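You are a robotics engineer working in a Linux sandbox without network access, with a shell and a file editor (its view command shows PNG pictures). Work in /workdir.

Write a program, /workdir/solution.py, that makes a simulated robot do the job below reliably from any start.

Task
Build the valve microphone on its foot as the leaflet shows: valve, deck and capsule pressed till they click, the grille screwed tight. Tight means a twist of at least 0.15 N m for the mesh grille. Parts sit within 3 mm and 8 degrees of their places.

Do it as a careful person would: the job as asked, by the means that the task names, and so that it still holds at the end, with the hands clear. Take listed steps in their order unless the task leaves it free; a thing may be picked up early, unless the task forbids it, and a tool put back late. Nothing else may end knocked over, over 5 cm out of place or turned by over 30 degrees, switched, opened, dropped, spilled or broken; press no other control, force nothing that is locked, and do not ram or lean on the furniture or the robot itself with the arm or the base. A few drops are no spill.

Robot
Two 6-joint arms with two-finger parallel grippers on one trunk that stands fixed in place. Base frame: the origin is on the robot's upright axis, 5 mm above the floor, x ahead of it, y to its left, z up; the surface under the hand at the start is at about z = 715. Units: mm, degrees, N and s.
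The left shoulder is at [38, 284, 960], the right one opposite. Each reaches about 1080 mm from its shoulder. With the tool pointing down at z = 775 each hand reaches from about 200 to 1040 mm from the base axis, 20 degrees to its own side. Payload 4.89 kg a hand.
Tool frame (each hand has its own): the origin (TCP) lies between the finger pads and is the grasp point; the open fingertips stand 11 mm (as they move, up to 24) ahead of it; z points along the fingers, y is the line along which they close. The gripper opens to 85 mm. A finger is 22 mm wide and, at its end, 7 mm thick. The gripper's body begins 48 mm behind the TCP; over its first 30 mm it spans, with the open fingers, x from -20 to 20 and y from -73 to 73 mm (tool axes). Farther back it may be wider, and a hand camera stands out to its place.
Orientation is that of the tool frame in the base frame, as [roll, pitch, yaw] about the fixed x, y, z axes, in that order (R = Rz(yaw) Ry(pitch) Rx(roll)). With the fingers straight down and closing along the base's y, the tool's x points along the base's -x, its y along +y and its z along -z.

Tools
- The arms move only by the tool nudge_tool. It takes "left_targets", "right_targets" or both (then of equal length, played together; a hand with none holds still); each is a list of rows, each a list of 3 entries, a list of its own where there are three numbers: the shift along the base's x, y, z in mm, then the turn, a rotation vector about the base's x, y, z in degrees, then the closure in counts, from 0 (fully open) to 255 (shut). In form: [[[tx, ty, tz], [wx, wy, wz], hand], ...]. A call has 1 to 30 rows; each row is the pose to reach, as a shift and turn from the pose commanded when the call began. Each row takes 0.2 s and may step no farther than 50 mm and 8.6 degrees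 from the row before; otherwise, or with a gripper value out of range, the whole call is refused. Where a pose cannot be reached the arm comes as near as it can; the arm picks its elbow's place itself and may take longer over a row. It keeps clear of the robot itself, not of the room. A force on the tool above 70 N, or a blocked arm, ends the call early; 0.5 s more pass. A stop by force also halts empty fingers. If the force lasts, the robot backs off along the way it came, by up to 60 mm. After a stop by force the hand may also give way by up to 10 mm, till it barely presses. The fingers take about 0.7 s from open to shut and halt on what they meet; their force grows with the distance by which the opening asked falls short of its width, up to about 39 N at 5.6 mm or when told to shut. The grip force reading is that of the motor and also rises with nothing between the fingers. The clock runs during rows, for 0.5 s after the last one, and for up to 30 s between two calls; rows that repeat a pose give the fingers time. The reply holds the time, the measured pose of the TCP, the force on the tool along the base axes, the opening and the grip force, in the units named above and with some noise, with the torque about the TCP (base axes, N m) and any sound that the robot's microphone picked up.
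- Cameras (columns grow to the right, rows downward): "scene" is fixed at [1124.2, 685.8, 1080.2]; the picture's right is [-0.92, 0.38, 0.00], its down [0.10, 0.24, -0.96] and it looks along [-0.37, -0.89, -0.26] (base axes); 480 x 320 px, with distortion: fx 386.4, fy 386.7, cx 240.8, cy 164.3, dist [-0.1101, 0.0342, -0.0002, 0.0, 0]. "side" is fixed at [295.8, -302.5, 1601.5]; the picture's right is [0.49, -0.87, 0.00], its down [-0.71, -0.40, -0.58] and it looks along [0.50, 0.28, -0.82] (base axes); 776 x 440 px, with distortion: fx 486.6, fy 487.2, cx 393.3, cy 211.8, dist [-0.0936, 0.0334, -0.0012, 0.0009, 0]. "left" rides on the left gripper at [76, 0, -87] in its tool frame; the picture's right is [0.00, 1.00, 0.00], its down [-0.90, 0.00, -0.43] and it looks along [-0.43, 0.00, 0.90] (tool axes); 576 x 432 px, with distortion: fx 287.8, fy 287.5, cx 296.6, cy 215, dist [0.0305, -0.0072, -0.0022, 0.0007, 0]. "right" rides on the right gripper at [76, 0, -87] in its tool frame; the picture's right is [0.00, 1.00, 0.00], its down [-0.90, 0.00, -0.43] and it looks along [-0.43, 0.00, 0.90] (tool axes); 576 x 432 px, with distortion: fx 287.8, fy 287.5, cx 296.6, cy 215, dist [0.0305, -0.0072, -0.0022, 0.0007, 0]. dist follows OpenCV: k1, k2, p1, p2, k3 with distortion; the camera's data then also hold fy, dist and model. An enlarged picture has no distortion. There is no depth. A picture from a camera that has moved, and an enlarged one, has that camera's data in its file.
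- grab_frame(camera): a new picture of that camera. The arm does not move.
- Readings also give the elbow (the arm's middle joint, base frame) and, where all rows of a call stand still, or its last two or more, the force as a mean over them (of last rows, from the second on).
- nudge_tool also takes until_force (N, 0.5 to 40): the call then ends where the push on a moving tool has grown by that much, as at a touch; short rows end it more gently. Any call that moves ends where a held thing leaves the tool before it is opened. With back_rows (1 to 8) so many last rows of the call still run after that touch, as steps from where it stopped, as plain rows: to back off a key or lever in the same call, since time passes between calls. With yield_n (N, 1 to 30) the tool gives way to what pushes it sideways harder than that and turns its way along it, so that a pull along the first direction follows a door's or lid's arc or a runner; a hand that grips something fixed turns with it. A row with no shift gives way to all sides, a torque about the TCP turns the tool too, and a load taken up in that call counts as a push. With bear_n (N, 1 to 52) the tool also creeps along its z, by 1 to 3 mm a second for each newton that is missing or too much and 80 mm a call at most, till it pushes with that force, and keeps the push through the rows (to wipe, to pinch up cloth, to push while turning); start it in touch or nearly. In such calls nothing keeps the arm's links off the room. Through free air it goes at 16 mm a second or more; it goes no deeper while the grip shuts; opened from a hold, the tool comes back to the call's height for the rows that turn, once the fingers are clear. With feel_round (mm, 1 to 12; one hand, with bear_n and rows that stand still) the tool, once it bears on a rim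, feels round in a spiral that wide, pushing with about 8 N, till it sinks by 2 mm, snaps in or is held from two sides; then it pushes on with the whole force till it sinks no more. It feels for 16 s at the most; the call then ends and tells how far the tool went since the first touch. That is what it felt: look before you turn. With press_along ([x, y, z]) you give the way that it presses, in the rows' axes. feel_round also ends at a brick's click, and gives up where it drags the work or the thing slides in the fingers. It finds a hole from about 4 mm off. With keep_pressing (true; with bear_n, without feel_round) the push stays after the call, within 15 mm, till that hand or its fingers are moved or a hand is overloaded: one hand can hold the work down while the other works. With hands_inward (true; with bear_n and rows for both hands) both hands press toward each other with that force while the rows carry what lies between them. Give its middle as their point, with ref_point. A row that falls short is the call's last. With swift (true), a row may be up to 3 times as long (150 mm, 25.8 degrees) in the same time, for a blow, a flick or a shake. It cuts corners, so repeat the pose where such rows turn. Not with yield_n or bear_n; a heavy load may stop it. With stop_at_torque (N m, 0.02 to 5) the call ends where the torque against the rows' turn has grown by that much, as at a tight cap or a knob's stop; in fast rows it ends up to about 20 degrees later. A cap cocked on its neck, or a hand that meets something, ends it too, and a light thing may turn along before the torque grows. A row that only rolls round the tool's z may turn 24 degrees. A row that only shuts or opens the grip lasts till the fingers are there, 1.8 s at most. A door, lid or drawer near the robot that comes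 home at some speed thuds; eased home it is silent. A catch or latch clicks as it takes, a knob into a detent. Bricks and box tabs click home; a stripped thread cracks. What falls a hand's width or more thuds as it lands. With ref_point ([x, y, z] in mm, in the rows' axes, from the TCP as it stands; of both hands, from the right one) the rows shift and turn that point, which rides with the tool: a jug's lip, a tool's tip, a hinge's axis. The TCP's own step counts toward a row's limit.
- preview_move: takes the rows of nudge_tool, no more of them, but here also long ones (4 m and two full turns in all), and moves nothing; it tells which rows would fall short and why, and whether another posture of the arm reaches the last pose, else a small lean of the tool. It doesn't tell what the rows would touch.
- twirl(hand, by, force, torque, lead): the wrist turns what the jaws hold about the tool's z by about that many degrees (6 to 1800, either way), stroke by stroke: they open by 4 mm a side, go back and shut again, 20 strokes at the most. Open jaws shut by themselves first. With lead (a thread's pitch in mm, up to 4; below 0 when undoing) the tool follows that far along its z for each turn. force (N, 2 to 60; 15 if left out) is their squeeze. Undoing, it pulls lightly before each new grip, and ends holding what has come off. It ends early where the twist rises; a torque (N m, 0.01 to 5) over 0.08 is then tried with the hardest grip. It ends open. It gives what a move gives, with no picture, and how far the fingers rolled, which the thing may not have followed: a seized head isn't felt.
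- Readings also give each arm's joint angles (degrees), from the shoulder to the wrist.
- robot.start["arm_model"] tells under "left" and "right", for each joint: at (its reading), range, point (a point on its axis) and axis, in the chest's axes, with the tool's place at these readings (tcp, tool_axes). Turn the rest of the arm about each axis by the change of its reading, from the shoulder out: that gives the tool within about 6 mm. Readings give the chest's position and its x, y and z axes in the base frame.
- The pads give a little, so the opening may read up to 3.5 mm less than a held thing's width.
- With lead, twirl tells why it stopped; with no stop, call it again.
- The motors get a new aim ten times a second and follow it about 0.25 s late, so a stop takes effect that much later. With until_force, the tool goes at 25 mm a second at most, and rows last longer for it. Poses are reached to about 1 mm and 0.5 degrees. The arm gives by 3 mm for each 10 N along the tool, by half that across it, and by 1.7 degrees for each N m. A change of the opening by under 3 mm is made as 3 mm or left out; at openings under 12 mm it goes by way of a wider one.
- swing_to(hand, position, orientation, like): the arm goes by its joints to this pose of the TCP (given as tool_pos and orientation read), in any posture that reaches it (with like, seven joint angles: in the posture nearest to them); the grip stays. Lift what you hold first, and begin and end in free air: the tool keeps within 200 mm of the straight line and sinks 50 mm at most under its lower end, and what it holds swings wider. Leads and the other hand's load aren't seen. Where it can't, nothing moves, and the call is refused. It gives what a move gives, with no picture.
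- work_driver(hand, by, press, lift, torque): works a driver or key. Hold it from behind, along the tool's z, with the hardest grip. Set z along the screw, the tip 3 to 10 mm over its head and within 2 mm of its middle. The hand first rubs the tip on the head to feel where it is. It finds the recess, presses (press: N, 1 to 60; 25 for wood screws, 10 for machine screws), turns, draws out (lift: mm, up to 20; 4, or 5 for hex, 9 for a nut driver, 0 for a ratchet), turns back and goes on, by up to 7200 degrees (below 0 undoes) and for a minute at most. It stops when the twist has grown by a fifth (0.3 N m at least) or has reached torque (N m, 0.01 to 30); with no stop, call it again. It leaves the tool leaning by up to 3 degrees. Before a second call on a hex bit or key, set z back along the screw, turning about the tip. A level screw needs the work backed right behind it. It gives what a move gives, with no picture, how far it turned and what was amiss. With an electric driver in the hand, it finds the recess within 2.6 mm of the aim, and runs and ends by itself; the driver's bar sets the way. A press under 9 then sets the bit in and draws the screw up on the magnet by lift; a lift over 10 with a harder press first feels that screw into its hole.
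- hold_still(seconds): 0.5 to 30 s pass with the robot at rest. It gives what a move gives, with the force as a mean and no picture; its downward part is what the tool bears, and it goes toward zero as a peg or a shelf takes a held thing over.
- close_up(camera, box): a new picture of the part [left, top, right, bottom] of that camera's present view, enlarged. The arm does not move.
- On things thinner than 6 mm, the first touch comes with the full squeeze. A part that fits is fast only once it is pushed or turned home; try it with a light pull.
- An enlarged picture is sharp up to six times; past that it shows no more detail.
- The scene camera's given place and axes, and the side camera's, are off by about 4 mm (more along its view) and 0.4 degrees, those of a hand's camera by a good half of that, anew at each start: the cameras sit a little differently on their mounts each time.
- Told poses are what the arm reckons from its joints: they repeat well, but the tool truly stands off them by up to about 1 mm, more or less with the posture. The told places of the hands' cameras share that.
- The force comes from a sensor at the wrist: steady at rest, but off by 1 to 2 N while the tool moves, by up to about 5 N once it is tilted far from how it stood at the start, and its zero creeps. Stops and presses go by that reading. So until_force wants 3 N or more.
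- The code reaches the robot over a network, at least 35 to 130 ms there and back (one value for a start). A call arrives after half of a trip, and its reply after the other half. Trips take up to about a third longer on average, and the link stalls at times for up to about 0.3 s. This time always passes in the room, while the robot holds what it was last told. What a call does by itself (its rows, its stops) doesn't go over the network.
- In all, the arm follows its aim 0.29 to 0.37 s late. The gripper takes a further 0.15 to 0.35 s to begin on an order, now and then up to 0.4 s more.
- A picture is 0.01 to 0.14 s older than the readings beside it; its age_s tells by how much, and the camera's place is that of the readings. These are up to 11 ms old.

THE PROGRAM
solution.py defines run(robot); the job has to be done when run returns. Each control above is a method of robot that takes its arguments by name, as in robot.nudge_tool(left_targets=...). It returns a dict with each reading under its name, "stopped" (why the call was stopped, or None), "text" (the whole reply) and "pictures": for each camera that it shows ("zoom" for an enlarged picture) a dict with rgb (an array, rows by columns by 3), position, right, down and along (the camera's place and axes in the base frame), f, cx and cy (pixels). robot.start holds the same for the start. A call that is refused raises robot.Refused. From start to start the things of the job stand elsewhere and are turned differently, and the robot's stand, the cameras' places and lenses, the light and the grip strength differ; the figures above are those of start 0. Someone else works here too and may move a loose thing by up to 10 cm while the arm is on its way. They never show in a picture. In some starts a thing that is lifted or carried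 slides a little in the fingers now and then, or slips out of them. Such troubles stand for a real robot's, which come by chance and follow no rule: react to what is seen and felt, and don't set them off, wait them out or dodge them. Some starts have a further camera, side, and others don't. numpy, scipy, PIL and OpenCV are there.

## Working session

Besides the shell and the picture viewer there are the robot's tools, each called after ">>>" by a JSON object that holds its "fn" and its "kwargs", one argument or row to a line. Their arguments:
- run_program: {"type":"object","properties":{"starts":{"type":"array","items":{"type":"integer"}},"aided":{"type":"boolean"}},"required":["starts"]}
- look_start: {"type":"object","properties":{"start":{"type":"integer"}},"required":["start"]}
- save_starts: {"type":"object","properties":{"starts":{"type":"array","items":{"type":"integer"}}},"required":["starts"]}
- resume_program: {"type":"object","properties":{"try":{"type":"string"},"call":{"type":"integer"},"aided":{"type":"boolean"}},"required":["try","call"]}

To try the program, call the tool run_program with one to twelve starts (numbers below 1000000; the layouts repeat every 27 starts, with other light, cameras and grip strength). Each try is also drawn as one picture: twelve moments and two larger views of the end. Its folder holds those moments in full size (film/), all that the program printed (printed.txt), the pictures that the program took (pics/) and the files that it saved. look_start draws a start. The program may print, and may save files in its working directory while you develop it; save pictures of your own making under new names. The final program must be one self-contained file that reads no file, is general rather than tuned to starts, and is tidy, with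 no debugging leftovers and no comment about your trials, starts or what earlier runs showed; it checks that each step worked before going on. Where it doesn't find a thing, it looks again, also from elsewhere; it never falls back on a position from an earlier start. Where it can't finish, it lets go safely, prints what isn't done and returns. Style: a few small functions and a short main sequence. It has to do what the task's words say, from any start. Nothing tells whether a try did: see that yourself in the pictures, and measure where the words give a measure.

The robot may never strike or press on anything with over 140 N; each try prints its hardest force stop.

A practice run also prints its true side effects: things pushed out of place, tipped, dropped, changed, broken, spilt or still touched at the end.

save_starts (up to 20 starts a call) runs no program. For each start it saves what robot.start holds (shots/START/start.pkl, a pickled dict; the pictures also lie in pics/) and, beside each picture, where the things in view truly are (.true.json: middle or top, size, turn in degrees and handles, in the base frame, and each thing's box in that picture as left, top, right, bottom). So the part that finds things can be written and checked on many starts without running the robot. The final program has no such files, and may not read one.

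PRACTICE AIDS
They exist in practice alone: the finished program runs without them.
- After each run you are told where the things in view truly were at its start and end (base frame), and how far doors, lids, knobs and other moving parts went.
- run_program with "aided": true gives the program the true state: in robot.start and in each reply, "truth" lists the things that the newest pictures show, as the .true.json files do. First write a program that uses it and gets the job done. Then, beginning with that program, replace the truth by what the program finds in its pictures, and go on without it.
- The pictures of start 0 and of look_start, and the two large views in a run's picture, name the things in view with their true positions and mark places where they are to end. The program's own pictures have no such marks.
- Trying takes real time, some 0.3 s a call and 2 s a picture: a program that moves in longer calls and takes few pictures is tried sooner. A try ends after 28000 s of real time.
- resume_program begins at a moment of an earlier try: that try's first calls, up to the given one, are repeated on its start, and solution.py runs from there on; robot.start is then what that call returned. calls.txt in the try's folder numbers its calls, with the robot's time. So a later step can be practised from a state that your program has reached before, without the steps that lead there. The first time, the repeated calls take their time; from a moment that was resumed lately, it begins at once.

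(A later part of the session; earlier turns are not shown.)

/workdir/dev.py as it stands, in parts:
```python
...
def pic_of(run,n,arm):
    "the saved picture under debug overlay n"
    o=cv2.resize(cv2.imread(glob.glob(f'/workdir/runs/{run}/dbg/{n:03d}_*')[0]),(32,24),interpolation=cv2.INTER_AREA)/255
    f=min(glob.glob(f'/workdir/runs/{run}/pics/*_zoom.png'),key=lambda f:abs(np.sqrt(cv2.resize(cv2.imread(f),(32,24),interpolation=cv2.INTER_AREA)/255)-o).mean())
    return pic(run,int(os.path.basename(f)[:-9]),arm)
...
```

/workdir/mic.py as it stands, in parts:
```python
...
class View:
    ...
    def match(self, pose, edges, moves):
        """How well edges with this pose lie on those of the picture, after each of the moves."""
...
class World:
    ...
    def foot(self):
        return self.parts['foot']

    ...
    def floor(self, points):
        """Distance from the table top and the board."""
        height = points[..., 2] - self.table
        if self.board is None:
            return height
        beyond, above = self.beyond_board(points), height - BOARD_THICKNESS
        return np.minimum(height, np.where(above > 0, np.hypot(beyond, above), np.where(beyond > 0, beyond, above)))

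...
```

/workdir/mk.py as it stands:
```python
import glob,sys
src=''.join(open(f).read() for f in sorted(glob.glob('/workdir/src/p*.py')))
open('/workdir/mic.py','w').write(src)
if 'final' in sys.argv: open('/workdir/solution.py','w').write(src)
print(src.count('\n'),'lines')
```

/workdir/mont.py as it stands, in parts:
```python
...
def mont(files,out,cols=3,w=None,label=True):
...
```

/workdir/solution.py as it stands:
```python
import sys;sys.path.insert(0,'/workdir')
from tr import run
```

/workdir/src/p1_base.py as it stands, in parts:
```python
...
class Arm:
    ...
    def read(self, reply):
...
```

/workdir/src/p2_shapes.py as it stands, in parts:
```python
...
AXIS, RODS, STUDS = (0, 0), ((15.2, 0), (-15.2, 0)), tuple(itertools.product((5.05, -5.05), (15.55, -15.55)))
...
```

```bash
cd /workdir && python3 - <<'E'
import re
p='src/p1_base.py';s=open(p).read()
if not s.startswith('"""'):
    s='''"""Build the valve microphone on its foot.

The hands' cameras map the bench and find the parts by their shapes. In the leaflet's order, each part is then
measured, turned upright or passed to the building arm if need be, put on the foot, pressed or screwed home, and
checked by sight, by its click or by the twist that it bears.
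"""
'''+s
open(p,'w').write(s)
p='src/p2_shapes.py';L=open(p).read().split('\n')
for i,l in enumerate(L):
    m=re.match(r"    '\w+': \[\(AXIS, True, \[",l)
    if m:
        j=i+1
        while re.match(r'\s+\(\d',L[j]):
            L[j]=' '*m.end()+L[j].lstrip();j+=1
open(p,'w').write('\n'.join(L))
E
sed -n 1,36p src/p2_shapes.py; python3 mk.py final; awk 'length>120' solution.py; python3 -m pyflakes solution.py 2>&1 | head; python3 -c "import solution"
```

```text
# ---------------------------------------------------------------- the parts' shapes

# Each part is a few turned bodies at nominal size, upright as it is built in: (place of the body's axis,
# whether it is opaque, profile). A profile lists (radius, height, 1 for a sharp edge).
AXIS, RODS, STUDS = (0, 0), ((15.2, 0), (-15.2, 0)), tuple(itertools.product((5.05, -5.05), (15.55, -15.55)))
BODIES = {
    'foot': [(AXIS, True, [(0, 0, 0), (57.9, 0, 1), (57.9, 10.85, 1), (14, 17, 0), (11.5, 17, 0), (11.5, 38, 0),
                           (24, 38, 1), (24, 44.06, 1), (20.18, 44.06, 1), (20.18, 49.33, 1), (12.59, 49.33, 1),
                           (12.59, 56.96, 1), (11.17, 56.96, 1), (11.17, 49.33, 1), (0, 49.33, 0)]),
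             *[(rod, True, [(0, 49, 0), (2.11, 49, 0), (2.11, 133.02, 1), (1.29, 134.1, 1), (0, 134.1, 0)])
               for rod in RODS]],
    'can': [(AXIS, True, [(0, 0, 0), (9.6, 0, 1), (10.54, 1.1, 1), (10.54, 21.5, 1), (9.6, 22.6, 1), (6.91, 22.6, 1),
                          (0, 22.6, 0)])],
    'card': [(AXIS, True, [(0, 0, 0), (19.67, 0, 1), (19.67, 2.82, 1), (11.8, 2.82, 1), (11.8, 13.89, 1),
                           (9.11, 13.89, 1), (9.11, 2.82, 1), (0, 2.82, 0)]),
             *[(rod, False, [(2.65, 2.82, 1)]) for rod in RODS],
             *[(stud, False, [(1.6, 3.85, 1)]) for stud in STUDS]],
    'valve': [(AXIS, True, [(0, 0, 0), (8, 0, 0), (8.93, 1.1, 1), (8.93, 12.1, 1), (5.44, 12.1, 0), (5.44, 35, 0),
                            (7.78, 35, 0), (7.78, 37.45, 1), (0, 37.45, 0)]),
              (AXIS, False, [(0, 13, 0), (8.9, 13, 0), (8.9, 37, 0), (7, 42, 0), (0, 44.8, 0)])],
    'deck': [(AXIS, True, [(0, 0, 0), (19.75, 0, 1), (19.75, 9.73, 1), (19.75, 17.65, 1), (5.18, 17.65, 1),
                           (5.18, 9.73, 1), (0, 9.73, 0)]),
             *[(rod, False, [(2.5, 0, 1)]) for rod in RODS]],
    'capsule': [(AXIS, True, [(0, 0, 0), (3.9, 0, 1), (4.95, 1.1, 1), (4.95, 7.4, 1), (14.95, 7.4, 1),
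                              (14.95, 18.15, 1), (13.97, 19.3, 1), (11.34, 19.3, 1), (0, 19.3, 0)])],
    'ring': [(AXIS, True, [(20.6, 0, 1), (24.2, 0, 1), (24.2, 9.8, 1), (20.6, 9.8, 1), (20.6, 0, 0)])],
    'tube': [(AXIS, True, [(20.6, 0, 1), (24, 0, 1), (24, 83.5, 1), (20.6, 83.5, 1), (20.6, 0, 0)])],
    'grille': [(AXIS, True, [(20, 0, 1), (24.28, 0, 1), (24.28, 10.2, 1), (24.28, 39.7, 1), (21.95, 45.4, 1),
                             (12, 49.6, 0), (0, 50, 0), (0, 42, 0), (20, 42, 0), (20, 0, 0)])],
    'foam': [(AXIS, True, [(24.8, 0, 1), (29.47, 0, 1), (29.47, 35.8, 1), (27, 43.8, 0), (18.9, 49.8, 0), (0, 52, 0),
                           (0, 36, 0), (24.8, 36, 0), (24.8, 0, 0)])],
    'holder': [(AXIS, True, [(6, 0, 0), (12, 0, 1), (12, 9.5, 1), (6, 9.5, 1), (6, 0, 0)])],
}

1869 lines
python3.13: No module named pyflakes
```

>>> {"fn": "run_program", "kwargs": {
  "starts": [20,21,22,23,24,25,26,96,98,99]
}}

```text
start 20: the program ran to its end; ended at 1134 s after 591 calls; force stops 0; side effects: none; picture: runs/093_start20/film.png
truly, at the start (base frame, mm): transformer can middle [778.0, 279.0, 739.0], turned -68.0 degrees; round circuit card middle [1106.0, 247.0, 748.0], turned -115.0 degrees; trim ring middle [809.0, 129.0, 746.0], turned 136.0 degrees; body tube middle [662.0, 214.0, 751.0], turned -139.0 degrees; foam windscreen middle [885.0, 77.0, 766.0], turned -137.0 degrees; miniature valve middle [948.0, 278.0, 763.0], turned -137.0 degrees; capsule deck middle [964.0, 100.0, 750.0], turned -117.0 degrees; microphone capsule middle [974.0, 434.0, 738.0], turned 55.0 degrees; mesh grille middle [661.0, -52.0, 751.0], turned -24.0 degrees; yellow duster middle [763.0, -142.0, 746.0], its own corners [[695.0, -207.0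, 729.0], [762.0, -124.0, 729.0], [879.0, -125.0, 729.0], [749.0, -246.0, 729.0]], 30% lying open; coiled lead middle [856.0, -342.0, 1138.0], turned -47.0 degrees; microphone foot middle [874.0, 209.0, 805.0], turned -137.0 degrees; microphone job board middle [891.0, 191.0, 735.0], turned -137.0 degrees
truly, at the end (base frame, mm): transformer can middle [875.0, 208.0, 800.0], turned -136.0 degrees; round circuit card middle [875.0, 208.0, 817.0], turned 42.0 degrees; trim ring middle [875.0, 208.0, 788.0], turned 130.0 degrees; body tube middle [875.0, 208.0, 833.0], turned 104.0 degrees; foam windscreen middle [874.0, 208.0, 913.0], turned -138.0 degrees; miniature valve middle [875.0, 208.0, 835.0], turned 132.0 degrees; capsule deck middle [875.0, 208.0, 873.0], turned -137.0 degrees; microphone capsule middle [875.0, 208.0, 884.0], turned 53.0 degrees; mesh grille middle [875.0, 208.0, 898.0], turned 172.0 degrees
Mishap: the deck came loose under the grille

start 21: the program ran to its end; ended at 981 s after 573 calls; force stops 0; side effects: none; picture: runs/093_start21/film.png
truly, at the start (base frame, mm): transformer can middle [1054.0, 147.0, 736.0], turned 12.0 degrees; round circuit card middle [890.0, 286.0, 732.0], turned 121.0 degrees; trim ring middle [697.0, 135.0, 727.0], turned 63.0 degrees; body tube middle [668.0, 10.0, 757.0], turned 131.0 degrees; foam windscreen middle [882.0, 20.0, 752.0], turned -135.0 degrees; miniature valve middle [931.0, 221.0, 748.0], turned -135.0 degrees; capsule deck middle [774.0, 212.0, 731.0], turned -50.0 degrees; microphone capsule middle [918.0, 59.0, 735.0], turned 38.0 degrees; mesh grille middle [759.0, 22.0, 751.0], turned 36.0 degrees; yellow duster middle [765.0, -204.0, 731.0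], its own corners [[700.0, -272.0, 714.0], [763.0, -186.0, 714.0], [880.0, -183.0, 714.0], [754.0, -308.0, 714.0]], 30% lying open; coiled lead middle [865.0, -400.0, 1123.0], turned -45.0 degrees
truly, at the end (base frame, mm): transformer can middle [863.0, 151.0, 788.0], turned 75.0 degrees; round circuit card middle [862.0, 151.0, 807.0], turned 45.0 degrees; trim ring middle [863.0, 151.0, 776.0], turned -71.0 degrees; body tube middle [863.0, 151.0, 824.0], turned 130.0 degrees; foam windscreen middle [862.0, 151.0, 909.0], turned -130.0 degrees; miniature valve middle [862.0, 151.0, 826.0], turned -68.0 degrees; capsule deck middle [862.0, 151.0, 867.0], turned -136.0 degrees; microphone capsule middle [862.0, 151.0, 879.0], turned 39.0 degrees; mesh grille middle [862.0, 151.0, 894.0], turned -62.0 degrees; coiled lead middle [865.0, -400.0, 1123.0], turned -45.0 degrees
Mishap: the capsule does not sit in the fingers as it should

start 22: the program ran to its end; ended at 1016 s after 527 calls; force stops 0; side effects: none; picture: runs/093_start22/film.png
truly, at the start (base frame, mm): transformer can middle [1025.0, -338.0, 736.0], turned 151.0 degrees; round circuit card middle [998.0, -210.0, 732.0], turned -13.0 degrees; trim ring middle [742.0, -115.0, 730.0], turned 77.0 degrees; body tube middle [540.0, -266.0, 766.0], turned 144.0 degrees; foam windscreen middle [713.0, -404.0, 762.0], turned 175.0 degrees; miniature valve middle [912.0, -317.0, 758.0], turned 175.0 degrees; capsule deck middle [974.0, -468.0, 745.0], turned 180.0 degrees; microphone capsule middle [836.0, -178.0, 734.0], turned -87.0 degrees; mesh grille middle [597.0, -365.0, 761.0], turned -97.0 degrees; yellow duster middle [471.0, -458.0, 742.0], its own corners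 [[378.0, -450.0, 726.0], [484.0, -445.0, 726.0], [561.0, -533.0, 726.0], [384.0, -516.0, 726.0]], 30% lying open; coiled lead middle [383.0, -660.0, 1135.0], turned -95.0 degrees
truly, at the end (base frame, mm): transformer can middle [809.0, -306.0, 796.0], turned 149.0 degrees; round circuit card middle [808.0, -306.0, 814.0], turned -6.0 degrees; trim ring middle [808.0, -306.0, 784.0], turned 10.0 degrees; body tube middle [809.0, -307.0, 831.0], turned 142.0 degrees; foam windscreen middle [809.0, -306.0, 912.0], turned -179.0 degrees; miniature valve middle [808.0, -306.0, 832.0], turned -59.0 degrees; capsule deck middle [808.0, -306.0, 871.0], turned 176.0 degrees; microphone capsule middle [808.0, -306.0, 883.0], turned -84.0 degrees; mesh grille middle [808.0, -306.0, 897.0], turned 163.0 degrees; coiled lead middle [383.0, -660.0, 1135.0], turned -95.0 degrees; yellow duster middle [471.0, -458.0, 742.0], its own corners [[378.0, -450.0, 726.0], [484.0, -445.0, 726.0], [561.0, -533.0, 726.0], [384.0, -516.0, 726.0]], 30% lying open
Mishap: the deck came loose under the grille

start 23: the program ran to its end; ended at 1140 s after 676 calls; force stops 0; side effects: none; picture: runs/093_start23/film.png
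truly, at the start (base frame, mm): transformer can middle [714.0, -119.0, 741.0], turned 78.0 degrees; round circuit card middle [870.0, -50.0, 731.0], turned -109.0 degrees; trim ring middle [572.0, -224.0, 733.0], turned -15.0 degrees; body tube middle [555.0, -397.0, 741.0], turned -53.0 degrees; foam windscreen middle [727.0, -345.0, 756.0], turned -141.0 degrees; miniature valve middle [805.0, -155.0, 753.0], turned -141.0 degrees; capsule deck middle [940.0, -126.0, 726.0], turned -62.0 degrees; microphone capsule middle [854.0, -358.0, 727.0], turned 79.0 degrees; mesh grille middle [493.0, -268.0, 748.0], turned 71.0 degrees; yellow duster middle [591.0, -559.0, 734.0], its own corners [[519.0, -619.0, 718.0], [591.0, -541.0, 718.0], [708.0, -550.0, 718.0], [569.0, -661.0, 718.0]], 30% lying open; coiled lead middle [669.0, -765.0, 1127.0], turned -51.0 degrees
truly, at the end (base frame, mm): transformer can middle [728.0, -217.0, 792.0], turned 141.0 degrees; round circuit card middle [728.0, -217.0, 810.0], turned 39.0 degrees; trim ring middle [729.0, -217.0, 780.0], turned -34.0 degrees; body tube middle [728.0, -216.0, 828.0], turned -93.0 degrees; foam windscreen middle [729.0, -217.0, 912.0], turned -178.0 degrees; miniature valve middle [728.0, -217.0, 829.0], turned -27.0 degrees; capsule deck middle [728.0, -217.0, 870.0], turned 39.0 degrees; microphone capsule middle [728.0, -217.0, 882.0], turned 77.0 degrees; mesh grille middle [728.0, -217.0, 897.0], turned 22.0 degrees; coiled lead middle [669.0, -765.0, 1127.0], turned -51.0 degrees; yellow duster middle [591.0, -559.0, 734.0], its own corners [[519.0, -619.0, 718.0], [591.0, -541.0, 718.0], [708.0, -550.0, 718.0], [569.0, -661.0, 718.0]], 30% lying open
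Mishap: the fingers missed the deck

start 24: the program ran to its end; ended at 822 s after 472 calls; force stops 0; side effects: none; picture: runs/093_start24/film.png
truly, at the start (base frame, mm): transformer can middle [813.0, 44.0, 740.0], turned 1.0 degrees; round circuit card middle [799.0, 94.0, 737.0], turned -133.0 degrees; trim ring middle [482.0, -57.0, 735.0], turned -115.0 degrees; body tube middle [569.0, -63.0, 784.0], turned -87.0 degrees; foam windscreen middle [638.0, -172.0, 768.0], turned 173.0 degrees; miniature valve middle [863.0, -65.0, 764.0], turned -179.0 degrees; capsule deck middle [1013.0, 8.0, 739.0], turned 136.0 degrees; microphone capsule middle [824.0, -180.0, 752.0], turned 68.0 degrees; mesh grille middle [525.0, -130.0, 755.0], turned 89.0 degrees; coiled lead middle [377.0, -459.0, 1140.0], turned -89.0 degrees; yellow duster middle [444.0, -249.0, 747.0], its own corners [[350.0, -251.0, 731.0], [455.0, -235.0, 731.0], [541.0, -315.0, 731.0], [363.0, -315.0, 731.0]], 30% lying open; microphone foot middle [762.0, -66.0, 808.0], turned -179.0 degrees; microphone job board middle [763.0, -89.0, 736.0], turned -179.0 degrees
truly, at the end (base frame, mm): transformer can middle [763.0, -66.0, 802.0], turned -3.0 degrees; round circuit card middle [763.0, -66.0, 820.0], turned 0.0 degrees; trim ring middle [763.0, -66.0, 791.0], turned -123.0 degrees; body tube middle [762.0, -66.0, 837.0], turned -87.0 degrees; foam windscreen middle [762.0, -67.0, 917.0], turned 175.0 degrees; miniature valve middle [763.0, -66.0, 838.0], turned -147.0 degrees; capsule deck middle [763.0, -66.0, 877.0], turned -179.0 degrees; microphone capsule middle [763.0, -66.0, 888.0], turned 67.0 degrees; mesh grille middle [763.0, -66.0, 903.0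], turned 172.0 degrees; coiled lead middle [377.0, -459.0, 1140.0], turned -89.0 degrees; yellow duster middle [444.0, -249.0, 747.0], its own corners [[350.0, -251.0, 731.0], [455.0, -235.0, 731.0], [541.0, -315.0, 731.0], [363.0, -315.0, 731.0]], 30% lying open

start 25: the program ran to its end; ended at 1598 s after 975 calls; force stops 0; side effects: none; picture: runs/093_start25/film.png
truly, at the start (base frame, mm): transformer can middle [923.0, 149.0, 737.0], turned -110.0 degrees; round circuit card middle [755.0, 0.0, 733.0], turned 100.0 degrees; trim ring middle [659.0, -121.0, 726.0], turned 112.0 degrees; body tube middle [793.0, -132.0, 768.0], turned 123.0 degrees; foam windscreen middle [881.0, -160.0, 752.0], turned -136.0 degrees; miniature valve middle [934.0, 44.0, 748.0], turned -136.0 degrees; capsule deck middle [782.0, 73.0, 722.0], turned -65.0 degrees; microphone capsule middle [1007.0, 165.0, 723.0], turned 154.0 degrees; mesh grille middle [680.0, -187.0, 737.0], turned 136.0 degrees; yellow duster middle [761.0, -380.0, 731.0], its own corners [[695.0, -447.0, 714.0], [759.0, -362.0, 714.0], [876.0, -360.0, 714.0], [749.0, -484.0, 714.0]], 30% lying open; coiled lead middle [858.0, -578.0, 1123.0], turned -46.0 degrees; microphone foot middle [863.0, -26.0, 793.0], turned -136.0 degrees; microphone job board middle [881.0, -44.0, 719.0], turned -136.0 degrees
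truly, at the end (base frame, mm): transformer can middle [863.0, -26.0, 787.0], turned -17.0 degrees; round circuit card middle [863.0, -26.0, 805.0], turned -137.0 degrees; trim ring middle [863.0, -26.0, 775.0], turned 170.0 degrees; body tube middle [864.0, -26.0, 822.0], turned 126.0 degrees; foam windscreen middle [864.0, -26.0, 904.0], turned -132.0 degrees; miniature valve middle [863.0, -26.0, 824.0], turned -67.0 degrees; capsule deck middle [863.0, -26.0, 863.0], turned 43.0 degrees; microphone capsule middle [863.0, -26.0, 875.0], turned 141.0 degrees; mesh grille middle [863.0, -26.0, 889.0], turned 63.0 degrees
Mishap: the deck cannot be put there with this grip
Mishap: the deck cannot be put there with this grip
Mishap: the grille does not get tight

start 26: the program ran to its end; ended at 2515 s after 1854 calls; force stops 0; side effects: vm deck on the floor; picture: runs/093_start26/film.png
truly, at the start (base frame, mm): transformer can middle [896.0, 176.0, 723.0], turned 54.0 degrees; round circuit card middle [722.0, 71.0, 719.0], turned -44.0 degrees; trim ring middle [589.0, -65.0, 717.0], turned 125.0 degrees; body tube middle [710.0, -176.0, 768.0], turned 171.0 degrees; foam windscreen middle [812.0, -204.0, 751.0], turned -130.0 degrees; miniature valve middle [853.0, 16.0, 748.0], turned -130.0 degrees; capsule deck middle [687.0, -14.0, 729.0], turned 46.0 degrees; microphone capsule middle [919.0, -121.0, 734.0], turned -49.0 degrees; mesh grille middle [611.0, -241.0, 744.0], turned 64.0 degrees; coiled lead middle [837.0, -617.0, 1121.0], turned -40.0 degrees; yellow duster middle [720.0, -431.0, 729.0], its own corners [[661.0, -504.0, 712.0], [716.0, -413.0, 712.0], [832.0, -399.0, 712.0], [718.0, -535.0, 712.0]], 30%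 lying open; microphone foot middle [784.0, -68.0, 795.0], turned -130.0 degrees; microphone job board middle [804.0, -84.0, 717.0], turned -130.0 degrees; microphone leaflet middle [1076.0, -247.0, 844.0], turned -124.0 degrees
truly, at the end (base frame, mm): transformer can middle [785.0, -68.0, 789.0], turned 76.0 degrees; round circuit card middle [785.0, -68.0, 808.0], turned -130.0 degrees; trim ring middle [589.0, -65.0, 717.0], turned 125.0 degrees; body tube middle [710.0, -176.0, 768.0], turned 171.0 degrees; foam windscreen middle [812.0, -204.0, 751.0], turned -130.0 degrees; miniature valve middle [785.0, -68.0, 828.0], turned -106.0 degrees; capsule deck middle [1489.0, 1474.0, 12.0], turned -118.0 degrees; microphone capsule middle [919.0, -121.0, 734.0], turned -49.0 degrees; mesh grille middle [612.0, -241.0, 744.0], turned 64.0 degrees
Mishap: the deck is not on the foot
Mishap: the deck is not where it was
Mishap: the deck is nowhere to be seen
Mishap: the deck is nowhere to be seen
Mishap: the deck is nowhere to be seen
Mishap: the deck is nowhere to be seen
Mishap: the deck is nowhere to be seen
Mishap: the deck is nowhere to be seen
Mishap: the deck is nowhere to be seen
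Stopped, because the deck is nowhere to be seen. Not built in: deck, capsule, ring, tube, grille, foam.

start 96: the program ran to its end; ended at 1209 s after 788 calls; force stops 0; side effects: none; picture: runs/093_start96/film.png
truly, at the start (base frame, mm): transformer can middle [958.0, 145.0, 733.0], turned -88.0 degrees; round circuit card middle [1062.0, 258.0, 729.0], turned -164.0 degrees; trim ring middle [630.0, 281.0, 716.0], turned -57.0 degrees; body tube middle [808.0, 107.0, 763.0], turned -23.0 degrees; foam windscreen middle [690.0, -8.0, 736.0], turned -140.0 degrees; miniature valve middle [913.0, 306.0, 744.0], turned -135.0 degrees; capsule deck middle [785.0, 369.0, 720.0], turned 124.0 degrees; microphone capsule middle [770.0, 296.0, 732.0], turned 34.0 degrees; mesh grille middle [607.0, 108.0, 736.0], turned 62.0 degrees; coiled lead middle [832.0, -322.0, 1121.0], turned -45.0 degrees; yellow duster middle [735.0, -125.0, 729.0], its own corners [[669.0, -191.0, 712.0], [733.0, -107.0, 712.0], [850.0, -105.0, 712.0], [723.0, -228.0, 712.0]], 30% lying open
truly, at the end (base frame, mm): transformer can middle [835.0, 230.0, 782.0], turned -29.0 degrees; round circuit card middle [836.0, 230.0, 799.0], turned -136.0 degrees; trim ring middle [835.0, 230.0, 770.0], turned -110.0 degrees; body tube middle [835.0, 230.0, 815.0], turned -16.0 degrees; foam windscreen middle [836.0, 230.0, 895.0], turned 165.0 degrees; miniature valve middle [836.0, 230.0, 817.0], turned -79.0 degrees; capsule deck middle [836.0, 230.0, 855.0], turned 45.0 degrees; microphone capsule middle [836.0, 230.0, 866.0], turned 32.0 degrees; mesh grille middle [836.0, 230.0, 880.0], turned -17.0 degrees; coiled lead middle [832.0, -322.0, 1121.0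], turned -45.0 degrees
Mishap: the tube slipped out of the fingers
Mishap: the tube slipped out of the fingers
Mishap: the foam slipped out of the fingers

start 98: the program ran to its end; ended at 921 s after 565 calls; force stops 0; side effects: none; picture: runs/093_start98/film.png
truly, at the start (base frame, mm): transformer can middle [847.0, -113.0, 736.0], turned 112.0 degrees; round circuit card middle [948.0, 11.0, 731.0], turned 96.0 degrees; trim ring middle [613.0, -91.0, 729.0], turned 14.0 degrees; body tube middle [598.0, -281.0, 756.0], turned -73.0 degrees; foam windscreen middle [740.0, -201.0, 752.0], turned -154.0 degrees; miniature valve middle [815.0, 20.0, 748.0], turned -128.0 degrees; capsule deck middle [931.0, 110.0, 721.0], turned -156.0 degrees; microphone capsule middle [845.0, 173.0, 722.0], turned -80.0 degrees; mesh grille middle [656.0, -174.0, 751.0], turned -35.0 degrees; microphone foot middle [753.0, -59.0, 795.0], turned -128.0 degrees; microphone job board middle [773.0, -74.0, 718.0], turned -128.0 degrees; yellow duster middle [697.0, -422.0, 729.0], its own corners [[640.0, -497.0, 712.0], [693.0, -405.0, 712.0], [809.0, -388.0, 712.0], [699.0, -527.0, 712.0]], 30% lying open; capsule holder middle [892.0, -40.0, 729.0], turned -128.0 degrees; coiled lead middle [820.0, -605.0, 1121.0], turned -38.0 degrees
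truly, at the end (base frame, mm): transformer can middle [754.0, -59.0, 789.0], turned 89.0 degrees; round circuit card middle [754.0, -59.0, 808.0], turned 52.0 degrees; trim ring middle [754.0, -59.0, 776.0], turned 28.0 degrees; body tube middle [754.0, -59.0, 826.0], turned -33.0 degrees; foam windscreen middle [753.0, -59.0, 913.0], turned -148.0 degrees; miniature valve middle [754.0, -59.0, 828.0], turned -60.0 degrees; capsule deck middle [754.0, -59.0, 870.0], turned -129.0 degrees; microphone capsule middle [754.0, -59.0, 882.0], turned -32.0 degrees; mesh grille middle [754.0, -59.0, 897.0], turned 147.0 degrees
Mishap: the fingers missed the capsule

start 99: the program ran to its end; ended at 1284 s after 632 calls; force stops 0; side effects: none; picture: runs/093_start99/film.png
truly, at the start (base frame, mm): transformer can middle [939.0, 426.0, 735.0], turned -139.0 degrees; round circuit card middle [1023.0, 396.0, 731.0], turned -67.0 degrees; trim ring middle [698.0, 152.0, 740.0], turned -155.0 degrees; body tube middle [658.0, 71.0, 766.0], turned 42.0 degrees; foam windscreen middle [874.0, 33.0, 761.0], turned -39.0 degrees; miniature valve middle [959.0, 273.0, 758.0], turned -138.0 degrees; capsule deck middle [1053.0, 319.0, 744.0], turned 60.0 degrees; microphone capsule middle [851.0, 366.0, 734.0], turned -58.0 degrees; mesh grille middle [733.0, 41.0, 760.0], turned -139.0 degrees; coiled lead middle [855.0, -351.0, 1134.0], turned -48.0 degrees; yellow duster middle [765.0, -151.0, 742.0], its own corners [[696.0, -215.0, 725.0], [764.0, -133.0, 725.0], [881.0, -135.0, 725.0], [749.0, -254.0, 725.0]], 30% lying open
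truly, at the end (base frame, mm): transformer can middle [877.0, 198.0, 796.0], turned 156.0 degrees; round circuit card middle [877.0, 197.0, 814.0], turned -137.0 degrees; trim ring middle [878.0, 198.0, 784.0], turned -127.0 degrees; body tube middle [877.0, 197.0, 831.0], turned 36.0 degrees; foam windscreen middle [878.0, 198.0, 914.0], turned -27.0 degrees; miniature valve middle [877.0, 197.0, 833.0], turned -83.0 degrees; capsule deck middle [878.0, 198.0, 873.0], turned 41.0 degrees; microphone capsule middle [878.0, 198.0, 884.0], turned -57.0 degrees; mesh grille middle [878.0, 198.0, 899.0], turned 92.0 degrees; coiled lead middle [855.0, -351.0, 1134.0], turned -48.0 degrees
Mishap: the grille does not go into its place
```

```bash
cd /workdir && cp solution.py bak/solution_093.py
ls runs/093_start26 runs/093_start26/film; ls runs/093_start26/pics | wc -l; head -c 1200 runs/093_start26/calls.txt; grep -n -i "heard" runs/093_start26/calls.txt | cut -c1-200 | head
```

```text
runs/093_start26:
calls.txt
film
film.png
pics
printed.txt
solution.py

runs/093_start26/film:
00_0s.png
01_49s.png
02_112s.png
03_198s.png
04_327s.png
05_503s.png
06_818s.png
07_1112s.png
08_1436s.png
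09_1683s.png
10_2078s.png
11_2515s.png
2798
1 1.5 s nudge_tool
2 1.6 s close_up
3 1.6 s close_up
4 3.0 s nudge_tool
5 3.1 s close_up
6 3.1 s close_up
7 5.4 s nudge_tool
8 6.4 s nudge_tool
9 6.5 s close_up
10 7.5 s nudge_tool
11 7.6 s close_up
12 8.7 s nudge_tool
13 8.7 s close_up
14 10.6 s nudge_tool
15 12.5 s nudge_tool
16 12.5 s close_up
17 13.6 s nudge_tool
18 13.7 s close_up
19 14.7 s nudge_tool
20 14.8 s close_up
21 16.6 s nudge_tool
22 18.9 s nudge_tool
23 19.0 s close_up
24 20.1 s nudge_tool
25 20.2 s close_up
26 21.2 s nudge_tool
27 21.3 s close_up
28 23.2 s nudge_tool
29 26.5 s nudge_tool
30 28.2 s nudge_tool
31 29.5 s nudge_tool
32 29.5 s close_up
33 30.6 s nudge_tool
34 30.6 s close_up
35 31.7 s nudge_tool
36 31.7 s close_up
37 33.8 s nudge_tool
38 35.7 s nudge_tool
39 35.8 s close_up
40 36.8 s nudge_tool
41 36.9 s close_up
42 37.9 s nudge_tool
43 38.0 s close_up
44 39.9 s nudge_tool
45 42.2 s nudge_tool
46 42.2 s close_up
47 43.3 s nudge_tool
48 43.3 s close_up
49 44.4 s nudge_tool
50 44.4 s close_up
51 46.5 s nudge_tool
52 49.4 s nudge_tool
53 54.0 s nudge_tool
54 54.0 s close_up
55 55.1 s nudge_tool
56 55.2 s close_up
57 56.2 s nudge_tool
58 56.3 s close_up
59 58.1 s nudge_tool
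60 60.0 s nudge_tool
61 60.0 s cl
```

View /workdir/runs/093_start26/film.png

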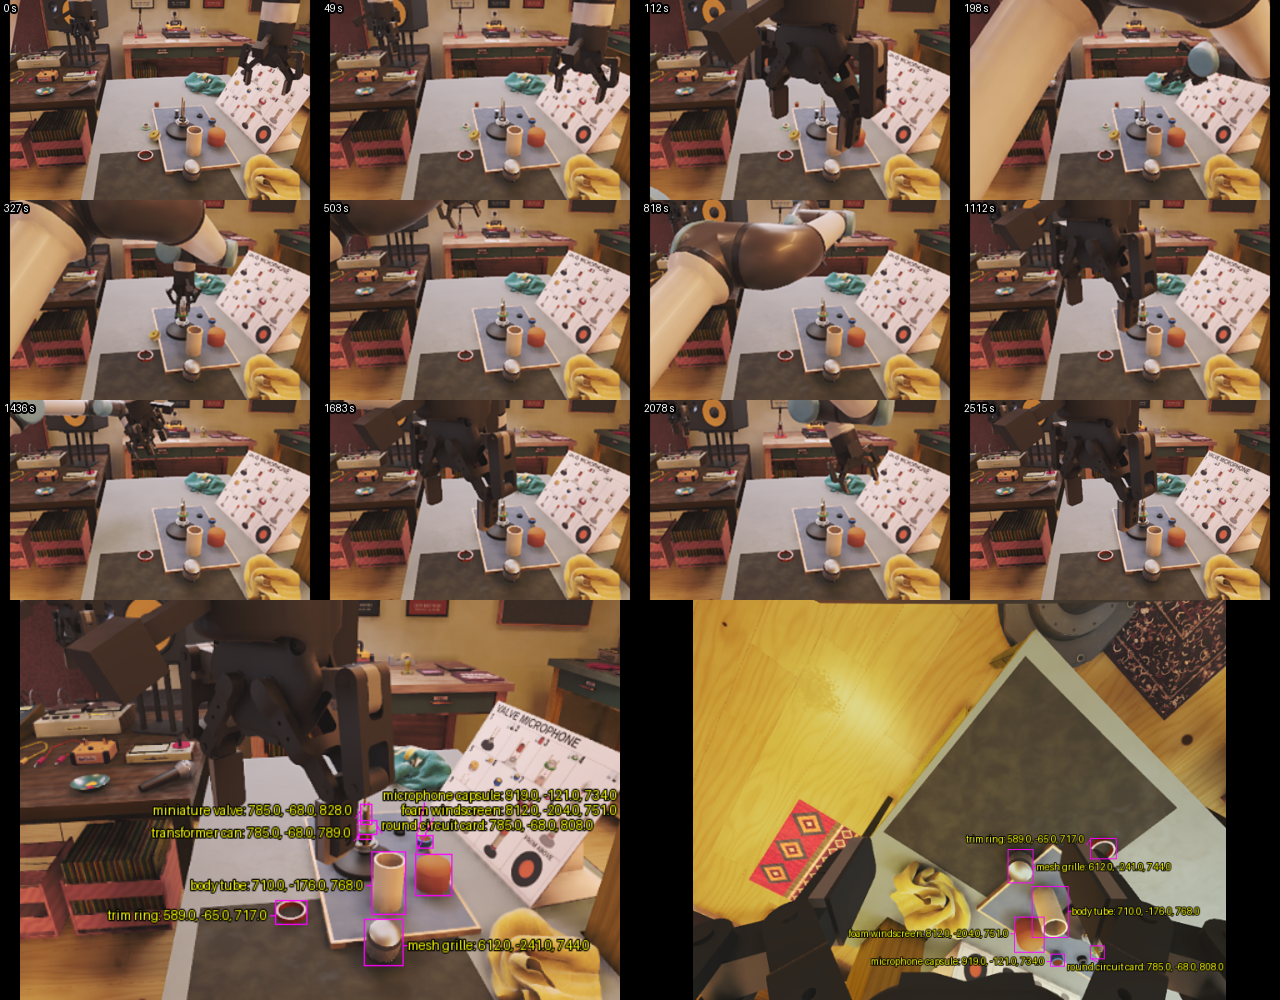

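```bash
cd /workdir && awk '$2>325 && $2<470' runs/093_start26/calls.txt | awk '{printf "%s:%s:%s ", $1,$2,substr($4,1,1)}'; echo; ls runs/093_start26/pics | grep png | awk -F_ '$1>225 && $1<300' | tr '\n' ' '; cat mont.py
```

```text
213:327.1:n 214:328.3:n 215:329.8:n 216:329.8:c 217:330.0:c 218:332.1:n 219:334.7:n 220:334.7:c 221:341.4:n 222:342.4:n 223:342.5:c 224:344.8:n 225:349.6:n 226:349.7:c 227:351.4:n 228:354.1:n 229:355.8:n 230:355.8:c 231:358.4:n 232:360.3:n 233:361.6:n 234:361.6:c 235:361.8:c 236:365.0:n 237:365.1:c 238:365.2:c 239:366.1:n 240:368.1:n 241:369.4:n 242:370.8:n 243:370.9:c 244:372.7:n 245:374.0:n 246:377.5:n 247:380.2:n 248:382.9:n 249:384.3:n 250:385.8:n 251:385.8:c 252:387.8:n 253:391.0:n 254:391.0:c 255:397.7:n 256:399.6:n 257:399.6:c 258:401.6:n 259:404.5:n 260:404.6:c 261:406.4:n 262:409.0:n 263:411.1:n 264:411.1:c 265:413.7:n 266:419.0:n 267:423.9:n 268:424.0:c 269:428.9:n 270:431.6:n 271:432.9:n 272:432.9:c 273:433.1:c 274:434.2:n 275:434.2:c 276:434.4:c 277:435.3:n 278:436.9:n 279:438.1:n 280:439.6:n 281:439.6:c 282:441.4:n 283:441.5:c 284:448.2:n 285:450.1:n 286:450.1:c 287:451.1:n 288:452.0:n 289:452.9:n 290:454.4:n 291:461.2:n 292:463.0:n 293:463.1:c 294:463.1:c 295:463.2:c 296:463.3:c 297:463.4:c 298:463.5:c 299:463.6:c 
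227_zoom.png 232_zoom.png 236_zoom.png 237_zoom.png 239_zoom.png 240_zoom.png 246_zoom.png 247_zoom.png 250_zoom.png 253_zoom.png 257_zoom.png 261_zoom.png 265_zoom.png 266_zoom.png 269_zoom.png 270_zoom.png 275_zoom.png 284_zoom.png 287_zoom.png 290_zoom.png 293_zoom.png 298_zoom.png import sys,cv2,numpy as np
def mont(files,out,cols=3,w=None,label=True):
    ims=[cv2.imread(f) if isinstance(f,str) else f for f in files]
    if w: ims=[cv2.resize(i,(w,int(i.shape[0]*w/i.shape[1])),interpolation=cv2.INTER_AREA if w<i.shape[1] else cv2.INTER_CUBIC) for i in ims]
    H=max(i.shape[0] for i in ims);W=max(i.shape[1] for i in ims)
    rows=(len(ims)+cols-1)//cols
    M=np.zeros((rows*H,cols*W,3),np.uint8)
    for k,i in enumerate(ims):
        r,c=divmod(k,cols);M[r*H:r*H+i.shape[0],c*W:c*W+i.shape[1]]=i
        if label and isinstance(files[k],str):
            t='/'.join(files[k].split('/')[-3:]).replace('pics/','').replace('.png','')
            cv2.putText(M,t,(c*W+3,r*H+14),0,0.45,(0,255,0),1)
    cv2.imwrite(out,M)
if __name__=='__main__':
    mont(sys.argv[4:],sys.argv[1],int(sys.argv[2]),int(sys.argv[3]) or None)
```

```bash
cd /workdir && ls runs/093_start26/pics | grep png | sort -n | head -210 | tr '\n' ' ' | sed 's/_zoom.png//g'; echo; awk '$4=="close_up"{n++; if($1>=215 && $1<=295) printf "%d=%d ", $1,n}' runs/093_start26/calls.txt; cat runs/093_start26/pics/227_zoom.json
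```

```text
000_left.png 000_right.png 000_scene.png 000_side.png 002 003 005 006 010 012 014 018 020 022 026 028 030 037 039 041 045 047 049 053 055 057 062 065 067 070 073 075 082 084 086 090 092 094 098 100 102 109 113 115 118 120 121 122 123 124 125 126 129 130 131 132 133 134 135 139 140 141 142 143 144 145 147 148 149 150 151 152 153 157 158 159 160 161 162 163 165 166 167 168 169 170 171 175 179 182 187 191 192 195 196 201 203 207 208 211 215 219 223 227 232 236 237 239 240 246 247 250 253 257 261 265 266 269 270 275 284 287 290 293 298 302 307 308 310 311 316 318 321 329 330 331 332 333 334 335 338 339 340 341 342 343 344 346 347 348 349 350 351 352 355 356 357 358 359 360 361 364 365 366 367 368 369 370 372 373 374 375 376 377 378 380 381 382 383 384 385 386 390 391 392 393 394 395 396 398 399 400 401 402 403 404 407 408 409 410 411 412 413 416 417 418 419 420 421 422 
216=106 217=107 220=108 223=109 226=110 230=111 234=112 235=113 237=114 238=115 243=116 251=117 254=118 257=119 260=120 264=121 268=122 272=123 273=124 275=125 276=126 281=127 283=128 286=129 293=130 294=131 295=132 {"position": [775.9, 17.3, 878.9], "right": [-0.6929, -0.721, -0.0037], "down": [-0.6509, 0.6234, 0.4331], "along": [-0.31, 0.3026, -0.9014], "f": 1186.2, "cx": 286.4, "cy": 223.3, "age_s": 0.106}
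```

```bash
cd /workdir && cat > cp.py <<'E'
"montage of the close-ups of given calls: cp.py run cols width calls..."
import sys,glob,cv2
from mont import mont
run=sys.argv[1];calls=[int(l.split()[0]) for l in open(f'runs/{run}/calls.txt') if 'close_up' in l]
pics=sorted(glob.glob(f'runs/{run}/pics/*_zoom.png'),key=lambda f:int(f.split('/')[-1].split('_')[0]))
m=dict(zip(calls,pics));ims=[]
for c in sys.argv[4:]:
    i=cv2.imread(m[int(c)]);cv2.putText(i,c,(5,30),0,1,(0,255,0),2);ims.append(i)
mont(ims,'v/cp.png',int(sys.argv[2]),int(sys.argv[3]))
E
python3 cp.py 093_start26 4 380 220 226 230 234 237 243 251 254 257 260 264 268 272 275 276 281
```

```text
(no output)
```

View /workdir/v/cp.png

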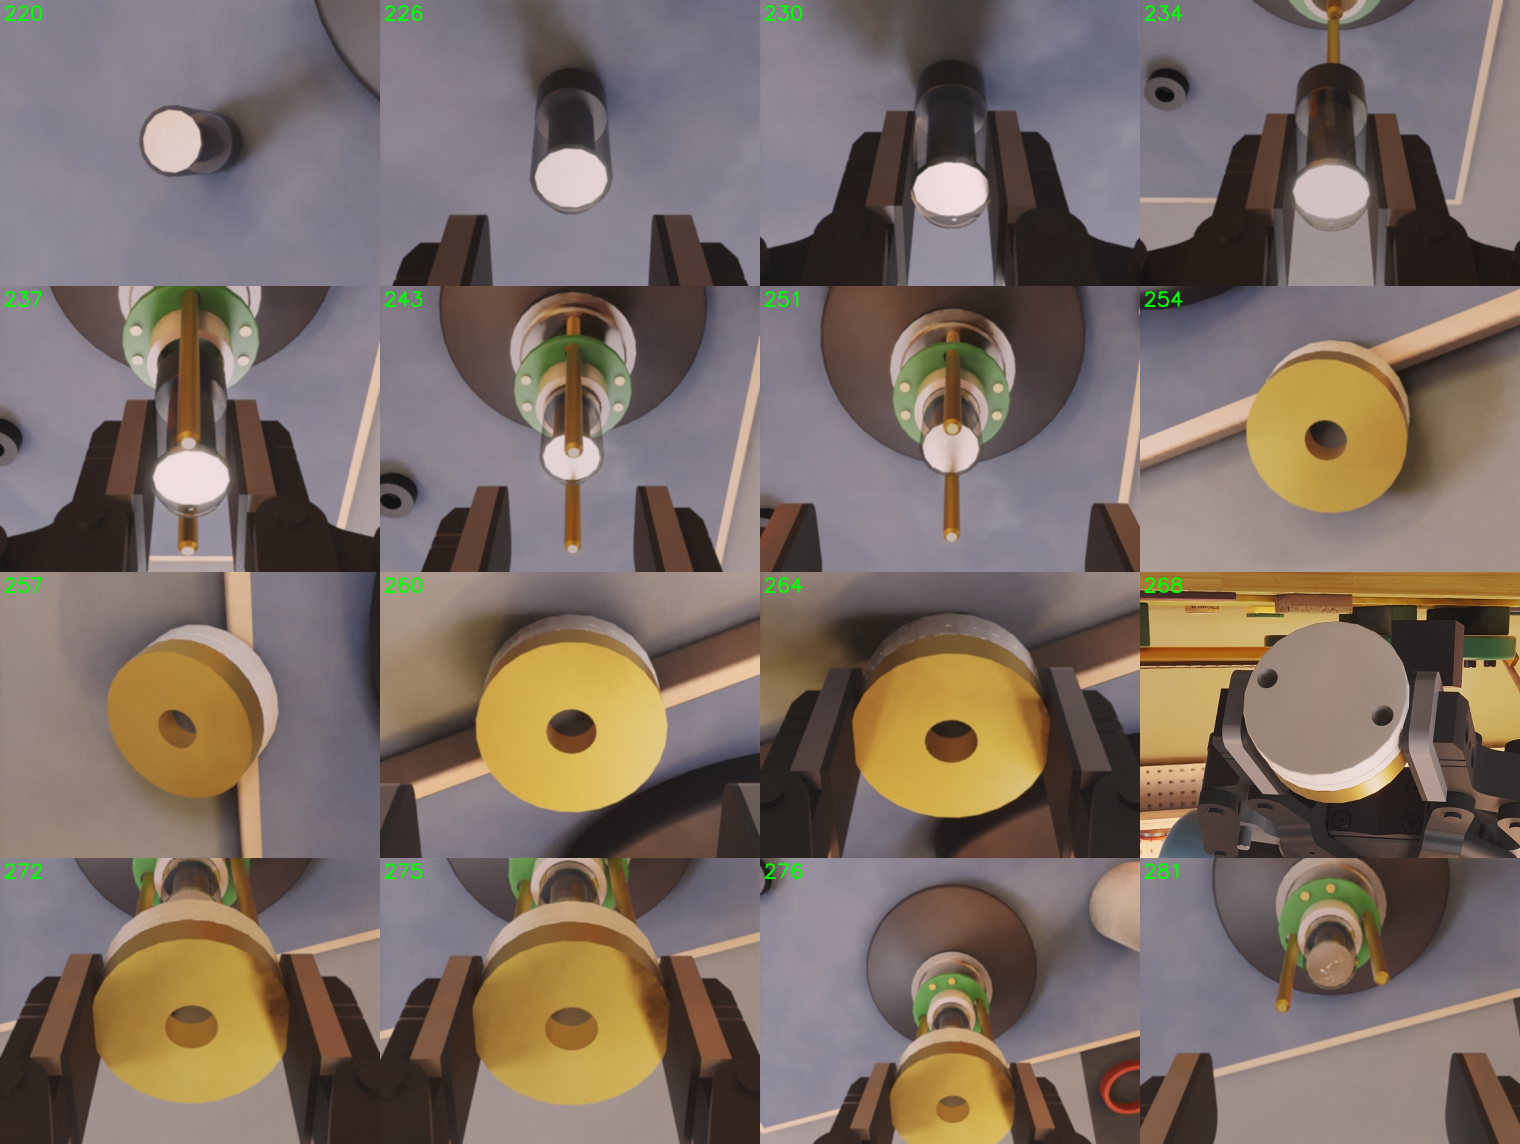

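```bash
cd /workdir && cat dev.py; cat ed.py
```

```text
import os,re,pickle,glob,json,numpy as np,cv2
import mic
from mic import *
np.set_printoptions(suppress=True,linewidth=200,precision=2)
def start_no(): return int(re.search(r'start(\d+)',os.getcwd()).group(1))
def short(n): return {'windscreen':'foam'}.get(n.split()[-1],n.split()[-1])
def truth_of(s):
    th={}
    for f in glob.glob(f'/workdir/shots/{s}/pics/*.true.json'):
        for t in json.load(open(f))['things']: th[short(t['name'])]=t
    f=f'/workdir/runs/008_start{s}/out.pkl'
    if os.path.exists(f):
        for k,t in pickle.load(open(f,'rb'))[0].items(): th.setdefault(short(k),t)
    return th
N=[0]
def show(view,parts,tag,hiders=(),width=None):
    im=(np.sqrt(view.rgb[...,::-1]/255)*255).astype('u1').copy()
    for p in parts:
        e=visible_edges(p,view,hiders,width)
        if len(e)==0: continue
        uv,n=view.trace(inv(view.pose)@p.pose,e)
        for q in uv: cv2.circle(im,tuple(np.round(q*16).astype(int).clip(-9999,99999).tolist()),10,(0,255,0),-1,cv2.LINE_AA,4)
    cv2.putText(im,tag,(3,14),0,.5,(0,255,255),1)
    os.makedirs('dbg',exist_ok=True);N[0]+=1;cv2.imwrite(f'dbg/{N[0]:03d}_{tag.split()[0]}.jpg',im)
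def aim(arm,point,axes,distance):
    "tool pose with these axes whose camera looks at point"
    return frame(point-axes[:3,:3]@(arm.eye[:3,3]+distance*arm.eye[:3,2]),axes[:3,:3])
class Count:
    "robot proxy that knows the time of the last reply"
    def __init__(s,r): s.r=r;s.start=r.start;s.Refused=r.Refused;s.n=0
    def __getattr__(s,k):
        f=getattr(s.r,k)
        def g(**a): s.n+=1;return f(**a)
        return g
def save(robot,world,tag,*more):
    r=robot.hold_still(seconds=.5)
    for a in world.arms: a.robot=None
    os.makedirs('/workdir/ck',exist_ok=True)
    pickle.dump((world,more),open(f'/workdir/ck/{start_no()}_{r["time"]}.pkl','wb'))
    for a in world.arms: a.robot=robot
    print('CHECKPOINT',tag,'call',robot.n,'t',r['time'],flush=True)
def load(robot):
    t=robot.start['time'];f=min(glob.glob(f'/workdir/ck/{start_no()}_*.pkl'),key=lambda f:abs(float(f[:-4].split('_')[-1])-t))
    print('loaded',f,t);world,more=pickle.load(open(f,'rb'))
    for a in world.arms: a.robot=robot;a.read(robot.start)
    return world,more
def _get(v):
    d={k:x for k,x in v.__dict__.items() if k in('rgb','matrix','tool','eye','f','centre','size')};d['rgb']=cv2.imencode('.png',v.rgb)[1];return d
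def _lget(l): return l.args
def _lset(l,a): l.__init__((a["x"],0),a["opaque"],a["profile"],1) if isinstance(a,dict) else l.__init__(a[0] if isinstance(a[0],tuple) else (a[0],0),*a[1:])
_linit=Lathe.__init__
def _linit2(l,*a): _linit(l,*a);l.args=a
Lathe.__init__=_linit2;Lathe.__getstate__=_lget;Lathe.__setstate__=_lset
def _set(v,d): v.__dict__.update(d);v.rgb=cv2.imdecode(d['rgb'],1)
View.__getstate__=_get;View.__setstate__=_set
def _cget(c): return {k:x for k,x in c.__dict__.items() if k!='field'}
def _cset(c,d): c.__dict__.update(d);c.field=c.CELL*distance_field(c.solid)
Clutter.__getstate__=_cget;Clutter.__setstate__=_cset
def _aget(a): return {k:x for k,x in a.__dict__.items() if k!='robot'}
Arm.__getstate__=_aget
def true_foot(T):
    v=T['valve'];return frame(v['centre'][:2]+[v['foot_top_z'][0]])@turn(z=v['yaw'])@shift(105)
def offline(n,k=None):
    w=pickle.load(open(f'/workdir/data/y{n}.pkl','rb'));m=pickle.load(open(f'/workdir/data/m{n}.pkl','rb'));w.margin=0
    for a,q in zip(w.arms,m['joints']): a.part=None;a.pose=chain(a.side,q)[0]
    w.builder=w.arms[m['k'] if k is None else k]
    w.parts={k:Part(k,p.size,p.pose) for k,p in w.parts.items()};redraw(w)
    pose, half = w.board
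    w.ground = cv2.convexHull(np.float32([*apply(pose, grid(1, 2) * (*half, 0)), *(part.middle for part in w.parts.values())])[:, :2].copy())
    for part in w.others(w.foot):
        up=part.pose[2,:3];part.pose=part.pose@turn(z=np.degrees(np.arctan2(up[1], up[0])))
    return w
def blame(w,arm,q,width,ignore):
    c,r=robot_balls(arm.side,q,width);d={'floor':w.floor(c)-r,'clutter':w.clutter.distance(c)-r-6.3}
    for p in w.parts.values():
        if p.name not in ignore: d[p.name]=p.distance(c)-r
    k=min(d,key=lambda k:d[k].min());i=d[k].argmin();return k,round(float(d[k][i]),1),int(r[i]),c[i].round().tolist()
def topmap(w,tag=''):
    h=w.clutter.solid.sum(-1)*10+w.clutter.CORNER[2]-w.table
    im=cv2.applyColorMap((h.clip(0,400)/400*255).astype('u1'),cv2.COLORMAP_JET);im[h<10]=40
    im=cv2.resize(im,None,fx=4,fy=4,interpolation=cv2.INTER_NEAREST)
    px=lambda p:tuple(((np.array(p[:2])-w.clutter.CORNER[:2]+5)*.4).astype(int)[::-1].tolist())
    if w.board: cv2.polylines(im,[np.array([px(p) for p in apply(w.board[0],grid(1,2)[[0,1,3,2]]*(*w.board[1],0))])],True,(200,200,200))
    for p in w.parts.values(): cv2.circle(im,px(p.middle),int(p.radius*.4),(255,255,255))
    im=im[::-1,::-1].copy();H,W=im.shape[:2]
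    for p in w.parts.values(): u,v=px(p.middle);cv2.putText(im,p.name[:3],(W-u+6,H-v),0,.35,(0,255,255))
    for y in range(-800,801,200): u,v=px((220,y));cv2.putText(im,str(y),(W-u-10,H-v),0,.35,(255,255,255))
    for x in range(400,1300,200): u,v=px((x,680));cv2.putText(im,str(x),(W-u,H-v),0,.35,(255,255,255))
    cv2.putText(im,tag,(130,20),0,.7,(255,255,255),2);return im[:,120:-40]
Part.handled=False
def pic(run,k,arm):
    d=json.load(open(f'/workdir/runs/{run}/pics/{k:03d}_zoom.json'));rgb=cv2.imread(f'/workdir/runs/{run}/pics/{k:03d}_zoom.png')[...,::-1].copy()
    return View(rgb,lens_matrix(d),camera_pose(d)@inv(arm.told_eye),arm.eye)
def mem():
def pic_of(run,n,arm):
    "the saved picture under debug overlay n"
    o=cv2.resize(cv2.imread(glob.glob(f'/workdir/runs/{run}/dbg/{n:03d}_*')[0]),(32,24),interpolation=cv2.INTER_AREA)/255
    f=min(glob.glob(f'/workdir/runs/{run}/pics/*_zoom.png'),key=lambda f:abs(np.sqrt(cv2.resize(cv2.imread(f),(32,24),interpolation=cv2.INTER_AREA)/255)-o).mean())
    return pic(run,int(os.path.basename(f)[:-9]),arm)
World.daring=0
def sub(f,a,b):
    f='/workdir/src/'+[x for x in __import__('os').listdir('/workdir/src') if x.startswith(f)][0] if len(f)<4 else f
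    s=open(f).read();assert s.count(a)==1,(f,s.count(a),a);open(f,'w').write(s.replace(a,b))
def put(f,name,text):
    "replace a top-level def or class by text"
    import re
    f='/workdir/src/'+[x for x in __import__('os').listdir('/workdir/src') if x.startswith(f)][0]
    s=open(f).read();m=re.search(r'^(def|class) %s\b.*?(?=\n\n\n|\Z)'%name,s,re.S|re.M);assert m,name
    rest=s[m.end():]
    open(f,'w').write((s[:m.start()]+text.strip('\n')+(rest or '\n')) if text else s[:m.start()]+rest[3:] if rest else s[:m.start()-2])
```

```bash
cd /workdir && cat > solution.py <<'E'
def run(robot):
    print(robot.start['text'][:900])
    robot.close_up(camera='left',box=[196,170,396,320])
    robot.close_up(camera='left',box=[146,100,446,325])
    r=robot.hold_still(seconds=1);print(r['text'][:400])
    robot.grab_frame(camera='side');robot.grab_frame(camera='scene')
E
```

```text
(no output)
```

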